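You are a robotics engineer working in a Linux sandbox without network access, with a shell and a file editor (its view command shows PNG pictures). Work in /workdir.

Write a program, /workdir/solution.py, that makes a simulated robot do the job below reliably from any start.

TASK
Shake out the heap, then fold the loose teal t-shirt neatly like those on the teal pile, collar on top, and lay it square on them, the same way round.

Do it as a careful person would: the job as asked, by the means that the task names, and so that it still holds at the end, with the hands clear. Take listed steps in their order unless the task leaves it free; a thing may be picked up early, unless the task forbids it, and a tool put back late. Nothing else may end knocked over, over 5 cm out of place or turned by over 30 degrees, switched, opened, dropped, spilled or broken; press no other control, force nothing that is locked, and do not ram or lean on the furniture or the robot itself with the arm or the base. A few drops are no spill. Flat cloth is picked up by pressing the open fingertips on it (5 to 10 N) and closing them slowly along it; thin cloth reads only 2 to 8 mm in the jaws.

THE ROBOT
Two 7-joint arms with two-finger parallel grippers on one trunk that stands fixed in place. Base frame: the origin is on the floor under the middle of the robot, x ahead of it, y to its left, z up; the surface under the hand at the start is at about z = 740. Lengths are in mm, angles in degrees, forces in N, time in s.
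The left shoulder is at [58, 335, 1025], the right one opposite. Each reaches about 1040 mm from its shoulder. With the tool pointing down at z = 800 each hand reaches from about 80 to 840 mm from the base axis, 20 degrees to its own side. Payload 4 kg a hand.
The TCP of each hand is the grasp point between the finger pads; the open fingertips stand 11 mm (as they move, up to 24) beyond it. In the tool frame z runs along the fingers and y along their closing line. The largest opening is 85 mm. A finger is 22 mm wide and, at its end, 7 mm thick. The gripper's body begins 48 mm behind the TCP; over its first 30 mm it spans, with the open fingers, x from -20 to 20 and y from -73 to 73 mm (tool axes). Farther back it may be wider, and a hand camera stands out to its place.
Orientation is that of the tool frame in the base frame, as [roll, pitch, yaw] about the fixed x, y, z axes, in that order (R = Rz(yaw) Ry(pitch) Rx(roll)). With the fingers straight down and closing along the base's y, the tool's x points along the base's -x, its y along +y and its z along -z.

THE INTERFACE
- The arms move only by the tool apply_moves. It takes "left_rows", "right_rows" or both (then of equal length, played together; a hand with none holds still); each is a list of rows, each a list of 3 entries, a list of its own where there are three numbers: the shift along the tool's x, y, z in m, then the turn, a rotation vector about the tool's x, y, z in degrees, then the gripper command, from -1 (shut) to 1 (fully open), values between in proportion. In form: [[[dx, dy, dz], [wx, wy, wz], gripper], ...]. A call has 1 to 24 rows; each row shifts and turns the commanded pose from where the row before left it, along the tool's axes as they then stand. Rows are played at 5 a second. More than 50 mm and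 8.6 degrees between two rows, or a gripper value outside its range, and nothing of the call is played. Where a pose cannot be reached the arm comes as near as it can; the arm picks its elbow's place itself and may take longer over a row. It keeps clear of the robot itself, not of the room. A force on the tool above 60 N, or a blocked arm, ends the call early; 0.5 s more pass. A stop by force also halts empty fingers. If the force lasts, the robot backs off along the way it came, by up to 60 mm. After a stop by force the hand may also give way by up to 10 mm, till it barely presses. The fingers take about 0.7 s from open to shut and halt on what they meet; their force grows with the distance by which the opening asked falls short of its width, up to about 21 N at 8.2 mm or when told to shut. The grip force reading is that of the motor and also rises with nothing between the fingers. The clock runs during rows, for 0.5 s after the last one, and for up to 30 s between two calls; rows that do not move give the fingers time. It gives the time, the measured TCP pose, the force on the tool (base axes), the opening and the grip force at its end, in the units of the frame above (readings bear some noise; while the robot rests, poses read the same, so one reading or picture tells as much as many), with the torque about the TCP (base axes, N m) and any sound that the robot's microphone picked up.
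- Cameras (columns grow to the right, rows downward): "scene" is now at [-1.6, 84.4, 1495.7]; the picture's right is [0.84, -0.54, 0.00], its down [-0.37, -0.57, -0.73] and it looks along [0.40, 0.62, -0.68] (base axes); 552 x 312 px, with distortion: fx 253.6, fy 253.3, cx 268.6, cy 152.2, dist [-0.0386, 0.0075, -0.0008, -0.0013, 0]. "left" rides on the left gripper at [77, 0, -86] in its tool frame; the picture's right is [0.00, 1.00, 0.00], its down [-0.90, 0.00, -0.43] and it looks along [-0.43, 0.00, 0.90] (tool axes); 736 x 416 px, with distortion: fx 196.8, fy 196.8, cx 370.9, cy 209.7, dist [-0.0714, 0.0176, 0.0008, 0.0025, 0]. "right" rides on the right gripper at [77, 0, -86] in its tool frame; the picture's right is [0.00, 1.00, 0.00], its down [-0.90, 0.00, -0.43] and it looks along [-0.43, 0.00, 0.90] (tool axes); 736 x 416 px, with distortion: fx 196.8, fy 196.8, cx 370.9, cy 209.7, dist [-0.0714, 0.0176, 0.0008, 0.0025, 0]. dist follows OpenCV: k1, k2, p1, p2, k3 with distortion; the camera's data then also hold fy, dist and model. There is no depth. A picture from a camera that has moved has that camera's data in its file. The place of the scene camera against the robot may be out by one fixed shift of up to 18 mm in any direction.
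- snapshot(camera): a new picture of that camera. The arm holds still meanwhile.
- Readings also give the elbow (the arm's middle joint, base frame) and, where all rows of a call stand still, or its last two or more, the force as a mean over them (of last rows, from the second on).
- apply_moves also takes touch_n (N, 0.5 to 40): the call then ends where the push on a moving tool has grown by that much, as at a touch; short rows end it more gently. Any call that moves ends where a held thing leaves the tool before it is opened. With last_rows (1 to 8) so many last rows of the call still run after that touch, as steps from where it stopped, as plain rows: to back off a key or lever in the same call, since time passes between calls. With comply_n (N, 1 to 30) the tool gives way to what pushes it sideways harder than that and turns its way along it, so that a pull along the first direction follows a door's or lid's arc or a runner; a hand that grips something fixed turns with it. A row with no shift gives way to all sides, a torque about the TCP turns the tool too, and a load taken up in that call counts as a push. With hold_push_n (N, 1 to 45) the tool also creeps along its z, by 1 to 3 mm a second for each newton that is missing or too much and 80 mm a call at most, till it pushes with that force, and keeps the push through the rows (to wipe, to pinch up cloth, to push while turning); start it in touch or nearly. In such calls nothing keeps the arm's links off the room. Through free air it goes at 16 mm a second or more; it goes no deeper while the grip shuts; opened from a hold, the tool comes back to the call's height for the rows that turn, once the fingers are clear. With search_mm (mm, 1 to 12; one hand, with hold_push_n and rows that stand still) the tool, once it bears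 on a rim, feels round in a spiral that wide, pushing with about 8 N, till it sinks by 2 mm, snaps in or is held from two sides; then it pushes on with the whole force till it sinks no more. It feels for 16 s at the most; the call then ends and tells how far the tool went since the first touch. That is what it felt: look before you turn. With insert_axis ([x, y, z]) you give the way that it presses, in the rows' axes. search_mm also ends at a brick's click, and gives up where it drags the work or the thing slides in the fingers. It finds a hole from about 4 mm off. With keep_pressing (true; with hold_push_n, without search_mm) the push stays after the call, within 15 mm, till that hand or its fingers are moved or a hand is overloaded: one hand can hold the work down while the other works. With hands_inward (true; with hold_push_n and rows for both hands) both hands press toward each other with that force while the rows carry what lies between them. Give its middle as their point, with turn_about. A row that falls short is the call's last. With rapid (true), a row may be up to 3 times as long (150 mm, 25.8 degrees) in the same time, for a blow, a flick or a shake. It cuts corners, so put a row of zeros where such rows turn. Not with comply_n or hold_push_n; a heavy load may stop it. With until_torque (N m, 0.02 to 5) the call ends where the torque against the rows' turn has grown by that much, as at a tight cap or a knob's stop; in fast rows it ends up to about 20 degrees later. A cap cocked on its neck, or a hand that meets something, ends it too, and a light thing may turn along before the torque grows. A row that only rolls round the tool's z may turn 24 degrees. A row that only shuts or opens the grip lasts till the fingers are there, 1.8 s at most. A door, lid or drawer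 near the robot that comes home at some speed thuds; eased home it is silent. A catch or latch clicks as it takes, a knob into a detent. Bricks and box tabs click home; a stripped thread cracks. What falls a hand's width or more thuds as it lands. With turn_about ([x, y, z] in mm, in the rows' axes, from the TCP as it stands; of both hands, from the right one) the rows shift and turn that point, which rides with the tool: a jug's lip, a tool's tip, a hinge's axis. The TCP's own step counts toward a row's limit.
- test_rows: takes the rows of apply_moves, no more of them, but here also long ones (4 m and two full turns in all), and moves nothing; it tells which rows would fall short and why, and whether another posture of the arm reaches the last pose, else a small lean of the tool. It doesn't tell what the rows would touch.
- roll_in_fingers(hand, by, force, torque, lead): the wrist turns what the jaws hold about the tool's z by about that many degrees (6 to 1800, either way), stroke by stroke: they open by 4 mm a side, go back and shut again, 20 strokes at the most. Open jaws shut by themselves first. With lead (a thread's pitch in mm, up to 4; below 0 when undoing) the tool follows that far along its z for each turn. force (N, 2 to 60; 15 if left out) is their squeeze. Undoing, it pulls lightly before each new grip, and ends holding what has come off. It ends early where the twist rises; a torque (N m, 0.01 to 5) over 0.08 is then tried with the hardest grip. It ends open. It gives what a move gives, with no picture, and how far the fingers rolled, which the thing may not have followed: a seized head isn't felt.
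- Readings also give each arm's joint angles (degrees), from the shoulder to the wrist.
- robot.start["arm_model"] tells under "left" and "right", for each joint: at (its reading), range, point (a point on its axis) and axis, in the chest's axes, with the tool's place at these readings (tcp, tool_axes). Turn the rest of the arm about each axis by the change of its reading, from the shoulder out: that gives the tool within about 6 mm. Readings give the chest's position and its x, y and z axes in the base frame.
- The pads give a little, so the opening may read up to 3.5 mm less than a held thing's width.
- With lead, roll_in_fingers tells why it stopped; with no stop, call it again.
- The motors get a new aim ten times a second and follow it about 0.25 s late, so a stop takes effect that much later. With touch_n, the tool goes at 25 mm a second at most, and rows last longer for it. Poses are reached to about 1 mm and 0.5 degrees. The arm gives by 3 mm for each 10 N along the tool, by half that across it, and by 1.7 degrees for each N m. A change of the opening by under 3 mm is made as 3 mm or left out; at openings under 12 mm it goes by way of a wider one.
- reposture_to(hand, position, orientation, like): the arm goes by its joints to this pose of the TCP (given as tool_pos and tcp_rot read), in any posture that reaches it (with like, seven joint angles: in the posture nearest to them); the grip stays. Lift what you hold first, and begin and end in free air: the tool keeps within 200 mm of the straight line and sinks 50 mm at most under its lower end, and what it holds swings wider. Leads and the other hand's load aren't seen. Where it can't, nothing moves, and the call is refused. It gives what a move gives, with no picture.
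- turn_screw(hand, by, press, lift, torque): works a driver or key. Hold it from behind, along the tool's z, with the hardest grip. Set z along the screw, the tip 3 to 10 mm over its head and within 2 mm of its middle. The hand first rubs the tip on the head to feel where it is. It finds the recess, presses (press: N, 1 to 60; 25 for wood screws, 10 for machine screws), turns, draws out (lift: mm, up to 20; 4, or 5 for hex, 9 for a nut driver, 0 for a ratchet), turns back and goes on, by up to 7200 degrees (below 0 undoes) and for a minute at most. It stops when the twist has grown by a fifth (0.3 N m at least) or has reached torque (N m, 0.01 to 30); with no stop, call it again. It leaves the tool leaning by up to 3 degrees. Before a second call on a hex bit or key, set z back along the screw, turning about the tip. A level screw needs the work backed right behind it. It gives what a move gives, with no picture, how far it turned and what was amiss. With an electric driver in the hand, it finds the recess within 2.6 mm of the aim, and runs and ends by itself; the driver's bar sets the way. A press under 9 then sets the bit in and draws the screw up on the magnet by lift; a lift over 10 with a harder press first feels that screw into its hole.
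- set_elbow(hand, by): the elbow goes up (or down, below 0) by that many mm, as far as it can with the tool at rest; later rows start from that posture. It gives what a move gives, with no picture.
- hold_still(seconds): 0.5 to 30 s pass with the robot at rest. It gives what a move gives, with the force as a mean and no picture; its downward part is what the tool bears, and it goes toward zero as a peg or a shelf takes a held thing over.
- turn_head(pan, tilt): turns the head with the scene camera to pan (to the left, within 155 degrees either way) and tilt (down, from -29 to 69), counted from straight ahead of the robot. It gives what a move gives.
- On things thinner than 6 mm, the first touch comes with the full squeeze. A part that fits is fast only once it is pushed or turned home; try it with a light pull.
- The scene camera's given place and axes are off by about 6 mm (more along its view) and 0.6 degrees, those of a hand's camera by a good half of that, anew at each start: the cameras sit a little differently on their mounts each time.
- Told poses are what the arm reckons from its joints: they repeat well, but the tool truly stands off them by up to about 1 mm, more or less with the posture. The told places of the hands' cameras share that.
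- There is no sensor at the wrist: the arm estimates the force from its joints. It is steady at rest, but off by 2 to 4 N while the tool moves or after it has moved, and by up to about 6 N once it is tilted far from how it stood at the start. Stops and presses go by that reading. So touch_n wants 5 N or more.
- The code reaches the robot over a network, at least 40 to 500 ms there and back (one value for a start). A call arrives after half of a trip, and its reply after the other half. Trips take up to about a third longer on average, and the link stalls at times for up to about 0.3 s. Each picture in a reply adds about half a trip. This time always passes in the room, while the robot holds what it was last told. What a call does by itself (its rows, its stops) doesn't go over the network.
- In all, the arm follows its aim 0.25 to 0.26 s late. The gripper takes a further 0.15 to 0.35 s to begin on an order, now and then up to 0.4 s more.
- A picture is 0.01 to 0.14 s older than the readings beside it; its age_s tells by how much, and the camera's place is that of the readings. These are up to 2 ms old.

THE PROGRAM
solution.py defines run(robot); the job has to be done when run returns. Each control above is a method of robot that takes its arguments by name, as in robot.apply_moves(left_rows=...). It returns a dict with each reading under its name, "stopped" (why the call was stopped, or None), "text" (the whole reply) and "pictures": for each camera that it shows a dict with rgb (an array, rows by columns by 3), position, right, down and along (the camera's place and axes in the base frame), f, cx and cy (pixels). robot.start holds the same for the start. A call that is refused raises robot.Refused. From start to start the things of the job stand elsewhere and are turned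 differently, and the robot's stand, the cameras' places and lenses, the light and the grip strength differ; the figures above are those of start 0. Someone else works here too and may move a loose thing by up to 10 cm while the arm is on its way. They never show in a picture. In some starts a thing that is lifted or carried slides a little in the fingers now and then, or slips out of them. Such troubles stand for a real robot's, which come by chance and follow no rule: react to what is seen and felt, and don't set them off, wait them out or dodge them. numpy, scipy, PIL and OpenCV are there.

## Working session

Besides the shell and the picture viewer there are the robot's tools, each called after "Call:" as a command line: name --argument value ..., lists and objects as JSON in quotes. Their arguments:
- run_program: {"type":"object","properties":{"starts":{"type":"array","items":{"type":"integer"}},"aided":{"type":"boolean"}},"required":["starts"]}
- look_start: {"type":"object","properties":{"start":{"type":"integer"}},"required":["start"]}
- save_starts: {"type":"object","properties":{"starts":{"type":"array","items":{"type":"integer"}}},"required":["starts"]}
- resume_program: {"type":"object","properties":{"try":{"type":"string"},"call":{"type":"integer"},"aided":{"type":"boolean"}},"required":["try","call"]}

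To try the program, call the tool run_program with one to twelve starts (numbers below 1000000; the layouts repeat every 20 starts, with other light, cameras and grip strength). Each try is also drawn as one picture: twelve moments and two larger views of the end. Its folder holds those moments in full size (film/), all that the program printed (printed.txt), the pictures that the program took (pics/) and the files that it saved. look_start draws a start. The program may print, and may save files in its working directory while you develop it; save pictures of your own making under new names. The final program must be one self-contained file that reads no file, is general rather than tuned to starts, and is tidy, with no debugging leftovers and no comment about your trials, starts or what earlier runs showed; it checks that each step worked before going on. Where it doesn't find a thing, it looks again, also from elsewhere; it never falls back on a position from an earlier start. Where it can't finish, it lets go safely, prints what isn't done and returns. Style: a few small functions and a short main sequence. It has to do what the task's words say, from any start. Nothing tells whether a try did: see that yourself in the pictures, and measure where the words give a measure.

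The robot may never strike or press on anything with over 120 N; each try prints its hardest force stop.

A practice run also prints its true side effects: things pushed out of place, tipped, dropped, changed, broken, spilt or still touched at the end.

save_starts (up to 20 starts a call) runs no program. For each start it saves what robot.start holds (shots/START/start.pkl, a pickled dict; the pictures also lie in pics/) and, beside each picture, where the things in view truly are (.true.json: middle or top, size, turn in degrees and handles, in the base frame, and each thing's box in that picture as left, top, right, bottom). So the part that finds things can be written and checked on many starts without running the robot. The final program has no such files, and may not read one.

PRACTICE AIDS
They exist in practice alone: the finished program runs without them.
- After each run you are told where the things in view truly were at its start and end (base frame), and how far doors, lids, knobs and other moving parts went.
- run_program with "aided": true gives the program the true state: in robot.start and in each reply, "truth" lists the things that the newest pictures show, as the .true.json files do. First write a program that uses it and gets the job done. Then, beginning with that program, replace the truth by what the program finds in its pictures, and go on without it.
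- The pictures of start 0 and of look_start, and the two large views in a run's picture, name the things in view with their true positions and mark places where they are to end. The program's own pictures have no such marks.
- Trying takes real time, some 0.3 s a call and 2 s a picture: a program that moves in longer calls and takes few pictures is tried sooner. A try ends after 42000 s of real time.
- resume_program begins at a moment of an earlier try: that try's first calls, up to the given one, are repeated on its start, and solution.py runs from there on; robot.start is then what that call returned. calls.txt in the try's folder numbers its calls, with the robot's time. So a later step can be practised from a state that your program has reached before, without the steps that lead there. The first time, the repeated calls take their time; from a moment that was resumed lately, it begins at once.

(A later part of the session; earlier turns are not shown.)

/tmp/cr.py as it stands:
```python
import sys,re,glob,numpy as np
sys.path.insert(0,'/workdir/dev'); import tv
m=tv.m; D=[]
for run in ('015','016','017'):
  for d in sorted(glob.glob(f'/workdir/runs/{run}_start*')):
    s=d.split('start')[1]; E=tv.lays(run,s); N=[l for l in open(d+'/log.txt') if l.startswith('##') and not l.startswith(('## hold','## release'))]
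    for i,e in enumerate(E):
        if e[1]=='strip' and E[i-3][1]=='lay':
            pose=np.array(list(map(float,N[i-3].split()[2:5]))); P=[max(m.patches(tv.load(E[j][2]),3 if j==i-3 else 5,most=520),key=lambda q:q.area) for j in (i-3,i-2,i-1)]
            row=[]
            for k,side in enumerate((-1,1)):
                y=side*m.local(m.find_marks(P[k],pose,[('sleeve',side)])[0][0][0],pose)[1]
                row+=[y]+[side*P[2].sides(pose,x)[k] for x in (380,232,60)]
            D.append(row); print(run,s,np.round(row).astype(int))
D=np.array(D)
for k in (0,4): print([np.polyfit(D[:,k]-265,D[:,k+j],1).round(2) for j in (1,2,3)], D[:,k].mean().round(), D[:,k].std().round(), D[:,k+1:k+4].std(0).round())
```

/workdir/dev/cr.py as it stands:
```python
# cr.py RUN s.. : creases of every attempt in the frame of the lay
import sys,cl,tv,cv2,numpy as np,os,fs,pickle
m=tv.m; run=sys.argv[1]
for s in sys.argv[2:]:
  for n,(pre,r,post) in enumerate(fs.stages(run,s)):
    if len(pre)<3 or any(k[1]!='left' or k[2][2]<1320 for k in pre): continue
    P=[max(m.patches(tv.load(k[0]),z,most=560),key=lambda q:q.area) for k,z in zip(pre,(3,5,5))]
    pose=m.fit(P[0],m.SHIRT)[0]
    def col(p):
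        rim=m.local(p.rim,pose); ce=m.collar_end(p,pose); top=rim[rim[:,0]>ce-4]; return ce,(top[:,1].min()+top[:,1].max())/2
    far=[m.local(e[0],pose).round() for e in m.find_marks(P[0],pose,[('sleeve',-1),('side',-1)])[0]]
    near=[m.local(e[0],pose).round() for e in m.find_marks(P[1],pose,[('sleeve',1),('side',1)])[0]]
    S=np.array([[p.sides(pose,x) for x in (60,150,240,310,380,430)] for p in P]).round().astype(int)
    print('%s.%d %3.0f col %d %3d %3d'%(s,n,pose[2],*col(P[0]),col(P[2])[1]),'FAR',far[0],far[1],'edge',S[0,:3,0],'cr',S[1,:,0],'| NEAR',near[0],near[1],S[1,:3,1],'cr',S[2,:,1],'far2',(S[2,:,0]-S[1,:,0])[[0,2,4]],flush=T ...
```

Call:
run_program --starts '[108,109,110,111,112,113,114,115,116,117,118,119]' --aided false

```text
start 108: the program ran to its end; ended at 685 s after 276 calls; force stops 0; side effects: none; picture: runs/020_start108/film.png
truly, at the start (base frame, mm): teal t-shirt middle [545.0, 454.0, 772.0], its own corners (two of the hem, then the upper outer ends) [[515.0, 511.0, 742.0], [550.0, 444.0, 741.0], [525.0, 336.0, 741.0], [461.0, 455.0, 741.0]], the middle of its top edge [486.0, 351.0, 744.0], 18% lying open
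truly, at the end (base frame, mm): teal t-shirt middle [497.0, 840.0, 794.0], its own corners (two of the hem, then the upper outer ends) [[609.0, 800.0, 788.0], [591.0, 757.0, 792.0], [486.0, 867.0, 786.0], [503.0, 833.0, 791.0]], the middle of its top edge [586.0, 774.0, 789.0], 28% lying open; folded teal t-shirt middle [501.0, 840.0, 771.0], turned -113.0 degrees; folded teal t-shirt middle [510.0, 834.0, 750.0], turned -114.0 degrees
Shaken out by the heap
Shaken out by the tip
Shaken out by the ends
Shaken out by the tip
Shaken out by the ends
Shaken out by the corner
Shaken out by the hem
Shaken out by the hem
Shaken out by the hem
Shaken out by the top
Shaken out by the side
Shaken out by the top
Shaken out by the side
Shaken out by the hem
Shaken out by the side
Shaken out by the top
Shaken out by the side
Shaken out by the top
Shaken out by the side
The shirt lies folded on the pile.

start 109: the program ran to its end; ended at 590 s after 245 calls; force stops 0; side effects: none; picture: runs/020_start109/film.png
truly, at the start (base frame, mm): teal t-shirt middle [532.0, 421.0, 772.0], its own corners (two of the hem, then the upper outer ends) [[517.0, 358.0, 742.0], [535.0, 432.0, 741.0], [626.0, 496.0, 741.0], [595.0, 365.0, 741.0]], the middle of its top edge [645.0, 459.0, 744.0], 18% lying open
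truly, at the end (base frame, mm): teal t-shirt middle [498.0, 881.0, 794.0], its own corners (two of the hem, then the upper outer ends) [[606.0, 893.0, 793.0], [629.0, 823.0, 787.0], [503.0, 859.0, 795.0], [484.0, 844.0, 809.0]], the middle of its top edge [605.0, 862.0, 789.0], 29% lying open; folded teal t-shirt middle [501.0, 886.0, 771.0], turned -102.0 degrees; folded teal t-shirt middle [512.0, 870.0, 750.0], turned -101.0 degrees
Shaken out by the heap
Shaken out by the tip
Shaken out by the ends
Shaken out by the corner
Shaken out by the top
Shaken out by the side
Shaken out by the top
Shaken out by the side
Shaken out by the top
Shaken out by the side
Shaken out by the top
Shaken out by the side
Shaken out by the top
Shaken out by the side
Shaken out by the top
Shaken out by the side
The shirt lies folded on the pile.

start 110: the program ran to its end; ended at 298 s after 132 calls; force stops 0; side effects: none; picture: runs/020_start110/film.png
truly, at the start (base frame, mm): teal t-shirt middle [536.0, 418.0, 772.0], its own corners (two of the hem, then the upper outer ends) [[534.0, 354.0, 742.0], [536.0, 430.0, 741.0], [611.0, 512.0, 741.0], [608.0, 377.0, 741.0]], the middle of its top edge [637.0, 480.0, 744.0], 18% lying open; folded teal t-shirt middle [445.0, 856.0, 771.0], turned -99.0 degrees; folded teal t-shirt middle [454.0, 852.0, 750.0], turned -102.0 degrees
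truly, at the end (base frame, mm): teal t-shirt middle [431.0, 868.0, 793.0], its own corners (two of the hem, then the upper outer ends) [[548.0, 880.0, 791.0], [533.0, 802.0, 789.0], [468.0, 927.0, 791.0], [431.0, 828.0, 803.0]], the middle of its top edge [546.0, 834.0, 786.0], 28% lying open; folded teal t-shirt middle [442.0, 864.0, 771.0], turned -96.0 degrees; folded teal t-shirt middle [451.0, 855.0, 750.0], turned -97.0 degrees
Shaken out by the heap
Shaken out by the tip
Shaken out by the ends
Shaken out by the top
Shaken out by the side
The shirt lies folded on the pile.

start 111: the program ran to its end; ended at 268 s after 125 calls; force stops 0; side effects: none; picture: runs/020_start111/film.png
truly, at the start (base frame, mm): teal t-shirt middle [546.0, 454.0, 772.0], its own corners (two of the hem, then the upper outer ends) [[520.0, 513.0, 742.0], [550.0, 444.0, 741.0], [518.0, 338.0, 741.0], [463.0, 461.0, 741.0]], the middle of its top edge [480.0, 356.0, 744.0], 18% lying open; folded teal t-shirt middle [460.0, 769.0, 771.0], turned -96.0 degrees; folded teal t-shirt middle [469.0, 767.0, 750.0], turned -98.0 degrees
truly, at the end (base frame, mm): teal t-shirt middle [446.0, 780.0, 794.0], its own corners (two of the hem, then the upper outer ends) [[569.0, 814.0, 797.0], [555.0, 726.0, 797.0], [466.0, 777.0, 794.0], [441.0, 748.0, 795.0]], the middle of its top edge [549.0, 776.0, 792.0], 28% lying open; folded teal t-shirt middle [453.0, 782.0, 771.0], turned -93.0 degrees; folded teal t-shirt middle [461.0, 775.0, 750.0], turned -94.0 degrees
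Shaken out by the heap
Shaken out by the tip
Shaken out by the ends
Shaken out by the top
Shaken out by the side
The shirt lies folded on the pile.

start 112: the program ran to its end; ended at 906 s after 387 calls; force stops 0; side effects: none; picture: runs/020_start112/film.png
truly, at the start (base frame, mm): teal t-shirt middle [535.0, 451.0, 772.0], its own corners (two of the hem, then the upper outer ends) [[479.0, 482.0, 742.0], [544.0, 445.0, 741.0], [582.0, 341.0, 741.0], [464.0, 406.0, 741.0]], the middle of its top edge [542.0, 333.0, 744.0], 18% lying open
truly, at the end (base frame, mm): teal t-shirt middle [412.0, 844.0, 794.0], its own corners (two of the hem, then the upper outer ends) [[523.0, 875.0, 794.0], [530.0, 809.0, 795.0], [430.0, 880.0, 788.0], [413.0, 794.0, 795.0]], the middle of its top edge [521.0, 854.0, 788.0], 27% lying open; folded teal t-shirt middle [416.0, 842.0, 771.0], turned -86.0 degrees; folded teal t-shirt middle [430.0, 846.0, 750.0], turned -85.0 degrees
Shaken out by the heap
Shaken out by the tip
Shaken out by the corner
Shaken out by the top
Shaken out by the tip
Shaken out by the ends
Shaken out by the corner
Shaken out by the hem
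Shaken out by the top
Shaken out by the side
Shaken out by the top
Shaken out by the side
The shirt has not come to lie neatly on the pile; starting afresh.
Shaken out by the tip
Shaken out by the ends
Shaken out by the top
Shaken out by the side
Shaken out by the hem
Shaken out by the side
Shaken out by the top
Shaken out by the side
The shirt lies folded on the pile.

start 113: the program ran to its end; ended at 321 s after 145 calls; force stops 0; side effects: none; picture: runs/020_start113/film.png
truly, at the start (base frame, mm): teal t-shirt middle [563.0, 440.0, 772.0], its own corners (two of the hem, then the upper outer ends) [[609.0, 486.0, 742.0], [555.0, 433.0, 741.0], [444.0, 426.0, 741.0], [540.0, 521.0, 741.0]], the middle of its top edge [448.0, 467.0, 744.0], 18% lying open; folded teal t-shirt middle [477.0, 779.0, 771.0], turned -101.0 degrees; folded teal t-shirt middle [487.0, 775.0, 750.0], turned -103.0 degrees
truly, at the end (base frame, mm): teal t-shirt middle [472.0, 791.0, 793.0], its own corners (two of the hem, then the upper outer ends) [[594.0, 806.0, 789.0], [566.0, 710.0, 793.0], [497.0, 775.0, 793.0], [478.0, 748.0, 794.0]], the middle of its top edge [589.0, 769.0, 791.0], 28% lying open; folded teal t-shirt middle [475.0, 787.0, 771.0], turned -98.0 degrees; folded teal t-shirt middle [485.0, 775.0, 750.0], turned -99.0 degrees
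Shaken out by the heap
Shaken out by the tip
Shaken out by the ends
Shaken out by the corner
Shaken out by the hem
Shaken out by the side
The shirt lies folded on the pile.

start 114: the program ran to its end; ended at 471 s after 191 calls; force stops 0; side effects: none; picture: runs/020_start114/film.png
truly, at the start (base frame, mm): teal t-shirt middle [544.0, 416.0, 772.0], its own corners (two of the hem, then the upper outer ends) [[572.0, 358.0, 742.0], [539.0, 426.0, 741.0], [569.0, 534.0, 741.0], [628.0, 412.0, 741.0]], the middle of its top edge [607.0, 517.0, 744.0], 18% lying open; folded teal t-shirt middle [507.0, 717.0, 771.0], turned -58.0 degrees; folded teal t-shirt middle [513.0, 726.0, 750.0], turned -60.0 degrees
truly, at the end (base frame, mm): teal t-shirt middle [501.0, 724.0, 793.0], its own corners (two of the hem, then the upper outer ends) [[569.0, 802.0, 797.0], [624.0, 760.0, 792.0], [526.0, 719.0, 787.0], [507.0, 733.0, 810.0]], the middle of its top edge [609.0, 764.0, 790.0], 28% lying open; folded teal t-shirt middle [504.0, 721.0, 771.0], turned -56.0 degrees; folded teal t-shirt middle [511.0, 723.0, 750.0], turned -58.0 degrees
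Shaken out by the heap
Shaken out by the tip
Shaken out by the ends
Shaken out by the top
Shaken out by the side
Shaken out by the top
Shaken out by the side
Shaken out by the top
Shaken out by the side
Shaken out by the top
Shaken out by the side
The shirt lies folded on the pile.

start 115: the program ran to its end; ended at 282 s after 126 calls; force stops 0; side effects: none; picture: runs/020_start115/film.png
truly, at the start (base frame, mm): teal t-shirt middle [527.0, 441.0, 772.0], its own corners (two of the hem, then the upper outer ends) [[463.0, 432.0, 742.0], [538.0, 443.0, 741.0], [632.0, 384.0, 741.0], [499.0, 362.0, 741.0]], the middle of its top edge [605.0, 353.0, 744.0], 18% lying open; folded teal t-shirt middle [463.0, 717.0, 771.0], turned -90.0 degrees; folded teal t-shirt middle [472.0, 721.0, 750.0], turned -92.0 degrees
truly, at the end (base frame, mm): teal t-shirt middle [444.0, 717.0, 794.0], its own corners (two of the hem, then the upper outer ends) [[536.0, 812.0, 788.0], [561.0, 664.0, 794.0], [450.0, 759.0, 793.0], [478.0, 688.0, 798.0]], the middle of its top edge [561.0, 728.0, 787.0], 27% lying open; folded teal t-shirt middle [459.0, 725.0, 771.0], turned -87.0 degrees; folded teal t-shirt middle [470.0, 723.0, 750.0], turned -88.0 degrees
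Shaken out by the heap
Shaken out by the tip
Shaken out by the ends
Shaken out by the top
Shaken out by the side
The shirt lies folded on the pile.

start 116: the program ran to its end; ended at 1422 s after 517 calls; force stops 0; side effects: none; picture: runs/020_start116/film.png
truly, at the start (base frame, mm): teal t-shirt middle [526.0, 439.0, 772.0], its own corners (two of the hem, then the upper outer ends) [[465.0, 420.0, 742.0], [537.0, 442.0, 741.0], [639.0, 397.0, 741.0], [510.0, 356.0, 741.0]], the middle of its top edge [617.0, 362.0, 744.0], 18% lying open; folded teal t-shirt middle [514.0, 746.0, 771.0], turned -87.0 degrees
truly, at the end (base frame, mm): teal t-shirt middle [509.0, 757.0, 793.0], its own corners (two of the hem, then the upper outer ends) [[618.0, 786.0, 790.0], [631.0, 722.0, 790.0], [489.0, 754.0, 797.0], [530.0, 715.0, 798.0]], the middle of its top edge [633.0, 760.0, 792.0], 28% lying open; folded teal t-shirt middle [506.0, 754.0, 771.0], turned -85.0 degrees; folded teal t-shirt middle [519.0, 756.0, 750.0], turned -86.0 degrees
Shaken out by the heap
Shaken out by the tip
Shaken out by the ends
Shaken out by the corner
Shaken out by the top
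Shaken out by the side
Shaken out by the top
Shaken out by the side
Shaken out by the top
Shaken out by the side
Shaken out by the top
Shaken out by the side
Shaken out by the top
Shaken out by the side
Shaken out by the top
Shaken out by the side
Shaken out by the top
Shaken out by the side
Shaken out by the top
Shaken out by the side
Shaken out by the top
Shaken out by the side
Shaken out by the top
Shaken out by the side
Shaken out by the top
Shaken out by the side
Shaken out by the top
Shaken out by the side
Shaken out by the top
Shaken out by the side
Shaken out by the top
Shaken out by the side
Shaken out by the top
Shaken out by the side
Shaken out by the top
Shaken out by the side
Shaken out by the top
Shaken out by the side
Shaken out by the top
Shaken out by the side
Shaken out by the top
Shaken out by the side
The shirt lies folded on the pile.

start 117: the program ran to its end; ended at 534 s after 220 calls; force stops 0; side effects: none; picture: runs/020_start117/film.png
truly, at the start (base frame, mm): teal t-shirt middle [563.0, 429.0, 772.0], its own corners (two of the hem, then the upper outer ends) [[626.0, 438.0, 742.0], [552.0, 428.0, 741.0], [458.0, 487.0, 741.0], [591.0, 508.0, 741.0]], the middle of its top edge [485.0, 518.0, 744.0], 18% lying open; folded teal t-shirt middle [452.0, 721.0, 771.0], turned -93.0 degrees; folded teal t-shirt middle [461.0, 722.0, 750.0], turned -95.0 degrees
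truly, at the end (base frame, mm): teal t-shirt middle [447.0, 726.0, 794.0], its own corners (two of the hem, then the upper outer ends) [[554.0, 757.0, 791.0], [547.0, 706.0, 790.0], [474.0, 766.0, 792.0], [444.0, 695.0, 791.0]], the middle of its top edge [560.0, 716.0, 798.0], 27% lying open; folded teal t-shirt middle [451.0, 727.0, 771.0], turned -91.0 degrees; folded teal t-shirt middle [459.0, 723.0, 750.0], turned -92.0 degrees
Shaken out by the heap
Shaken out by the tip
Shaken out by the ends
Shaken out by the top
Shaken out by the side
Shaken out by the top
Shaken out by the side
Shaken out by the top
Shaken out by the side
Shaken out by the top
Shaken out by the side
Shaken out by the top
Shaken out by the side
The shirt lies folded on the pile.

start 118: the program ran to its end; ended at 293 s after 138 calls; force stops 0; side effects: none; picture: runs/020_start118/film.png
truly, at the start (base frame, mm): teal t-shirt middle [526.0, 439.0, 772.0], its own corners (two of the hem, then the upper outer ends) [[464.0, 422.0, 742.0], [537.0, 442.0, 741.0], [638.0, 394.0, 741.0], [508.0, 357.0, 741.0]], the middle of its top edge [614.0, 360.0, 744.0], 18% lying open; folded teal t-shirt middle [513.0, 870.0, 771.0], turned -63.0 degrees; folded teal t-shirt middle [520.0, 879.0, 750.0], turned -66.0 degrees
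truly, at the end (base frame, mm): teal t-shirt middle [493.0, 867.0, 794.0], its own corners (two of the hem, then the upper outer ends) [[562.0, 946.0, 790.0], [615.0, 885.0, 792.0], [488.0, 891.0, 789.0], [513.0, 889.0, 795.0]], the middle of its top edge [601.0, 915.0, 789.0], 27% lying open; folded teal t-shirt middle [506.0, 870.0, 771.0], turned -62.0 degrees; folded teal t-shirt middle [519.0, 873.0, 750.0], turned -62.0 degrees
Shaken out by the heap
Shaken out by the tip
Shaken out by the ends
Shaken out by the corner
Shaken out by the top
Shaken out by the side
The shirt lies folded on the pile.

start 119: the program ran to its end; ended at 478 s after 197 calls; force stops 0; side effects: none; picture: runs/020_start119/film.png
truly, at the start (base frame, mm): teal t-shirt middle [542.0, 441.0, 770.0], its own corners (two of the hem, then the upper outer ends) [[532.0, 521.0, 742.0], [512.0, 440.0, 745.0], [459.0, 420.0, 741.0], [603.0, 526.0, 741.0]], the middle of its top edge [557.0, 341.0, 749.0], 17% lying open; folded teal t-shirt middle [443.0, 737.0, 771.0], turned -93.0 degrees; folded teal t-shirt middle [452.0, 738.0, 750.0], turned -95.0 degrees
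truly, at the end (base frame, mm): teal t-shirt middle [430.0, 747.0, 794.0], its own corners (two of the hem, then the upper outer ends) [[551.0, 802.0, 796.0], [537.0, 720.0, 791.0], [441.0, 757.0, 795.0], [420.0, 717.0, 802.0]], the middle of its top edge [552.0, 747.0, 783.0], 28% lying open; folded teal t-shirt middle [438.0, 748.0, 771.0], turned -91.0 degrees; folded teal t-shirt middle [447.0, 743.0, 750.0], turned -91.0 degrees
Shaken out by the heap
Shaken out by the tip
Shaken out by the ends
Shaken out by the corner
Shaken out by the top
Shaken out by the side
Shaken out by the top
Shaken out by the side
Shaken out by the top
Shaken out by the side
Shaken out by the top
Shaken out by the side
The shirt lies folded on the pile.
```

```bash
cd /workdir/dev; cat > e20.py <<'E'
# true end data of run 020
D={
108:([497,840,794],[[609,800,788],[591,757,792],[486,867,786],[503,833,791]],[586,774,789],[501,840,-113],[510,834,-114],None),
109:([498,881,794],[[606,893,793],[629,823,787],[503,859,795],[484,844,809]],[605,862,789],[501,886,-102],[512,870,-101],None),
110:([431,868,793],[[548,880,791],[533,802,789],[468,927,791],[431,828,803]],[546,834,786],[442,864,-96],[451,855,-97],[445,856,-99]),
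111:([446,780,794],[[569,814,797],[555,726,797],[466,777,794],[441,748,795]],[549,776,792],[453,782,-93],[461,775,-94],[460,769,-96]),
112:([412,844,794],[[523,875,794],[530,809,795],[430,880,788],[413,794,795]],[521,854,788],[416,842,-86],[430,846,-85],None),
113:([472,791,793],[[594,806,789],[566,710,793],[497,775,793],[478,748,794]],[589,769,791],[475,787,-98],[485,775,-99],[477,779,-101]),
114:([501,724,793],[[569,802,797],[624,760,792],[526,719,787],[507,733,810]],[609,764,790],[504,721,-56],[511,723,-58],[507,717,-58]),
115:([444,717,794],[[536,812,788],[561,664,794],[450,759,793],[478,688,798]],[561,728,787],[459,725,-87],[470,723,-88],[463,717,-90]),
116:([509,757,793],[[618,786,790],[631,722,790],[489,754,797],[530,715,798]],[633,760,792],[506,754,-85],[519,756,-86],[514,746,-87]),
117:([447,726,794],[[554,757,791],[547,706,790],[474,766,792],[444,695,791]],[560,716,798],[451,727,-91],[459,723,-92],[452,721,-93]),
118:([493,867,794],[[562,946,790],[615,885,792],[488,891,789],[513,889,795]],[601,915,789],[506,870,-62],[519,873,-62],[513,870,-63]),
119:([430,747,794],[[551,802,796],[537,720,791],[441,757,795],[420,717,802]],[552,747,783],[438,748,-91],[447,743,-91],[443,737,-93]),
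}
E
python mf.py 020 108 109 110 111 112 113 114 115 116 117 118 119
```

```text
108 mean [-4. -2.] hem [[115.0, 5.0], [115.0, -41.0]] sleeve [[-24.0, 19.0], [5.0, -6.0]] neck [104. -28.] z 794 789 lower [11. -2.] moved None
109 mean [-2. -6.] hem [[101.0, 29.0], [138.0, -35.0]] sleeve [[8.0, -26.0], [-8.0, -45.0]] neck [107.  -2.] z 794 789 lower [ 14. -13.] moved None
110 mean [-11.   3.] hem [[104.0, 27.0], [97.0, -52.0]] sleeve [[19.0, 65.0], [-7.0, -37.0]] neck [107. -19.] z 793 786 lower [10. -8.] moved [-3, 8, 3]
111 mean [-7. -2.] hem [[114.0, 38.0], [105.0, -51.0]] sleeve [[13.0, -4.0], [-10.0, -35.0]] neck [96. -1.] z 794 792 lower [ 8. -7.] moved [-7, 13, 3]
112 mean [-4.  2.] hem [[109.0, 25.0], [111.0, -41.0]] sleeve [[17.0, 37.0], [-6.0, -48.0]] neck [106.   5.] z 794 788 lower [14.  3.] moved None
113 mean [-4.  4.] hem [[115.0, 35.0], [101.0, -64.0]] sleeve [[23.0, -9.0], [8.0, -38.0]] neck [115.  -2.] z 793 791 lower [ 12. -10.] moved [-2, 8, 3]
114 mean [-1.  4.] hem [[99.0, 31.0], [121.0, -35.0]] sleeve [[17.0, -14.0], [9.0, 8.0]] neck [111. -23.] z 793 790 lower [ 7. -2.] moved [-3, 4, 2]
115 mean [-15.  -7.] hem [[81.0, 83.0], [99.0, -66.0]] sleeve [[-7.0, 34.0], [17.0, -38.0]] neck [102.  -2.] z 794 787 lower [11. -3.] moved [-4, 8, 3]
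116 mean [3. 3.] hem [[114.0, 22.0], [122.0, -43.0]] sleeve [[-17.0, 1.0], [21.0, -41.0]] neck [127.  -5.] z 793 792 lower [13.  1.] moved [-8, 8, 2]
117 mean [-4. -1.] hem [[102.0, 32.0], [96.0, -19.0]] sleeve [[22.0, 39.0], [-6.0, -32.0]] neck [109.  -9.] z 794 798 lower [ 8. -4.] moved [-1, 6, 2]
118 mean [-13.   3.] hem [[85.0, 41.0], [103.0, -38.0]] sleeve [[-6.0, 27.0], [15.0, 13.0]] neck [105.  -5.] z 794 789 lower [13. -3.] moved [-7, 0, 1]
119 mean [-8. -1.] hem [[112.0, 56.0], [99.0, -26.0]] sleeve [[3.0, 9.0], [-17.0, -31.0]] neck [114.   1.] z 794 783 lower [ 9. -5.] moved [-5, 11, 2]
```

View /tmp/a.jpg

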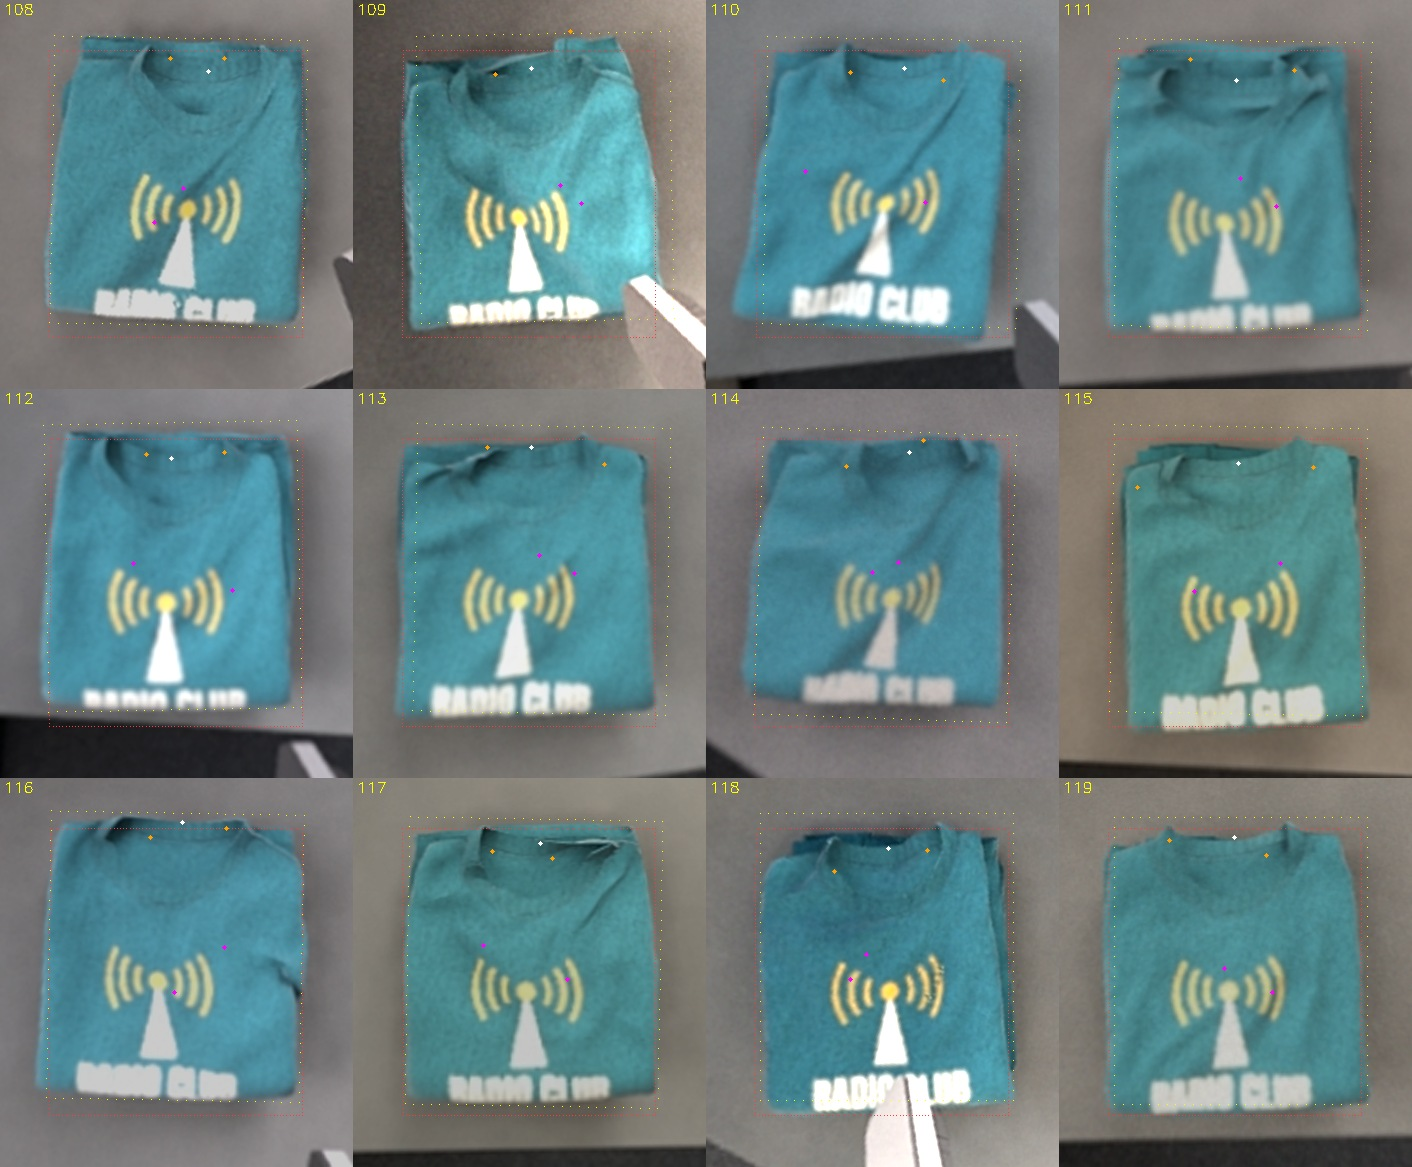

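```bash
cd /workdir/dev; (python ms.py 020 108 109 110 111 112 113 > /tmp/m1.txt &  python ms.py 020 114 115 116 117 118 119 > /tmp/m2.txt; wait); cat /tmp/m1.txt /tmp/m2.txt; (python cr.py 020 108 109 110 111 112 113 > /tmp/m1.txt &  python cr.py 020 114 115 116 117 118 119 > /tmp/m2.txt; wait); cat /tmp/m1.txt /tmp/m2.txt | sed 's/\.\([] ]\)/\1/g'; python fs.py 020 108 110 114 109 112.0
```

```text
108.0 lay o11 t4 b2 y2 | strip out 13 w 191 201 195 hem [ -3.  -3. -11.] turn -3 col 6 | packet out 16 size [250. 215.] turn 1 ends [119. 118.] n2
109.0 lay o10 t14 b14 y14 | strip out 6 w 196 212 195 hem [15. 15. 10.] turn -1 col -5 | packet out 16 size [234. 219.] turn 1 ends [111. 111.] n2
110.0 lay o14 t8 b2 y2 | strip out 12 w 197 202 195 hem [ -8.  -5. -11.] turn -0 col 16 | packet out 26 size [261. 216.] turn 1 ends [122. 129.] n2
111.0 lay o10 t12 b2 y2 | strip out 10 w 200 208 198 hem [-10.  -1.  -3.] turn 2 col 3 | packet out 12 size [248. 213.] turn -0 ends [115. 110.] n2
112.0 lay o12 t14 b14 y14 | strip out 8 w 195 210 205 hem [-1.  4.  5.] turn 2 col 12 | packet out 21 size [254. 223.] turn -3 ends [118. 121.] n2
112.1 lay o10 t10 b2 y-2 | strip out 10 w 195 200 192 hem [-2. -2. -9.] turn 0 col -3 | packet out 13 size [248. 209.] turn 3 ends [123. 114.] n3
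113.0 lay o13 t4 b11 y11 | strip out 10 w 212 210 202 hem [-4.  0. -7.] turn -1 col 1 | packet out 20 size [252. 221.] turn -1 ends [122. 120.] n3
114.0 lay o9 t14 b6 y2 | strip out 8 w 193 206 205 hem [ 5.  5. -8.] turn -2 col 6 | packet out 14 size [246. 216.] turn -2 ends [110. 115.] n2
115.0 lay o9 t2 b2 y2 | strip out 12 w 200 195 190 hem [-10.  -5.  -5.] turn 2 col 6 | packet out 24 size [260. 207.] turn 1 ends [125. 125.] n2
116.0 lay o8 t6 b16 y16 | strip out 4 w 196 206 211 hem [ 8. 12.  2.] turn -1 col -10 | packet out 18 size [248. 220.] turn 4 ends [115. 109.] n2
117.0 lay o13 t8 b7 y5 | strip out 7 w 197 200 203 hem [-1.  7. -5.] turn -1 col -6 | packet out 24 size [259. 212.] turn -1 ends [129. 120.] n3
118.0 lay o8 t10 b8 y8 | strip out 9 w 194 199 198 hem [6. 8. 0.] turn -1 col 8 | packet out 20 size [255. 212.] turn -0 ends [119. 123.] n2
119.0 lay o7 t6 b4 y4 | strip out 6 w 197 207 205 hem [-0.  5.  1.] turn 1 col -9 | packet out 24 size [255. 221.] turn 1 ends [120. 116.] n2
108.0  84 col 464  -9 -10 FAR [ 359 -268] [  16 -172] edge [-175 -176 -176] cr [ -97 -101 -104 -102 -100  -96] | NEAR [360 265] [ 18 167] [173 173 176] cr [94 94 91 88 81 77] far2 [  0  -7 -15]
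109.0  86 col 450  -6  -5 FAR [ 345 -259] [  21 -168] edge [-172 -173 -175] cr [ -96 -101 -105 -102  -97  -95] | NEAR [363 230] [ 21 158] [169 170 170] cr [104 107 107 105  99  87] far2 [ 0 -1  0]
110.0  86 col 465   8   8 FAR [ 354 -270] [  17 -172] edge [-174 -176 -175] cr [-105 -107 -107 -105 -105  -98] | NEAR [359 275] [ 20 167] [171 171 176] cr [92 94 94 91 90 90] far2 [ 0 -1  0]
111.0  84 col 462   4   5 FAR [ 356 -262] [  19 -165] edge [-175 -174 -172] cr [-109 -106 -101  -98  -94  -89] | NEAR [364 256] [ 18 161] [163 166 177] cr [ 95 106 108 106 105  99] far2 [1 0 0]
112.0  90 col 456   6   5 FAR [ 359 -259] [  17 -173] edge [-176 -177 -170] cr [-105 -104 -104 -101 -101  -97] | NEAR [378 234] [ 25 164] [169 161 160] cr [ 89  98 107 107 104 101] far2 [ 0 -1  0]
112.1  86 col 464  -3  -2 FAR [ 359 -268] [  19 -167] edge [-173 -174 -174] cr [-101 -103 -103 -101  -99  -93] | NEAR [361 261] [ 21 161] [165 173 176] cr [95 95 96 94 94 92] far2 [0 0 1]
113.0  88 col 464   9   6 FAR [ 365 -263] [  17 -170] edge [-173 -176 -174] cr [-95 -97 -99 -94 -95 -91] | NEAR [372 235] [ 20 173] [175 172 171] cr [117 112 111 108 108 107] far2 [-1  0  0]
114.0  88 col 461  -2  -1 FAR [ 355 -263] [  18 -167] edge [-172 -172 -172] cr [ -93 -101 -106 -107 -109 -102] | NEAR [362 240] [ 29 166] [172 171 173] cr [100 101  99  96  93  88] far2 [ 0 -3 -3]
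115.0  84 col 463  11   9 FAR [ 357 -269] [  16 -175] edge [-177 -178 -177] cr [-103 -104  -97  -93  -89  -81] | NEAR [353 266] [ 18 172] [175 175 177] cr [ 97  97  98  99 102  99] far2 [0 0 0]
116.0  86 col 451  -6  -9 FAR [ 352 -267] [  17 -171] edge [-175 -175 -173] cr [ -94 -100 -100  -97 -104  -99] | NEAR [356 250] [ 23 170] [171 173 177] cr [104 107 106 101 104 102] far2 [ 0 -1 -3]
117.0  86 col 462  -7  -8 FAR [ 358 -266] [  17 -171] edge [-175 -175 -175] cr [-101 -105 -106 -105 -103  -97] | NEAR [362 259] [ 15 170] [174 174 176] cr [97 97 95 98 96 97] far2 [ 0  0 -4]
118.0  83 col 458   5   1 FAR [ 352 -262] [  25 -171] edge [-176 -173 -172] cr [ -98 -100 -103 -101  -98  -91] | NEAR [356 262] [ 22 164] [169 172 174] cr [96 97 95 92 90 86] far2 [  0  -3 -11]
119.0  88 col 459  -6  -7 FAR [ 352 -261] [  20 -169] edge [-171 -175 -174] cr [-106 -108 -109 -106 -102  -98] | NEAR [363 245] [ 25 169] [174 173 174] cr [ 94  93 100 102 103  97] far2 [ 2  0 -1]
```

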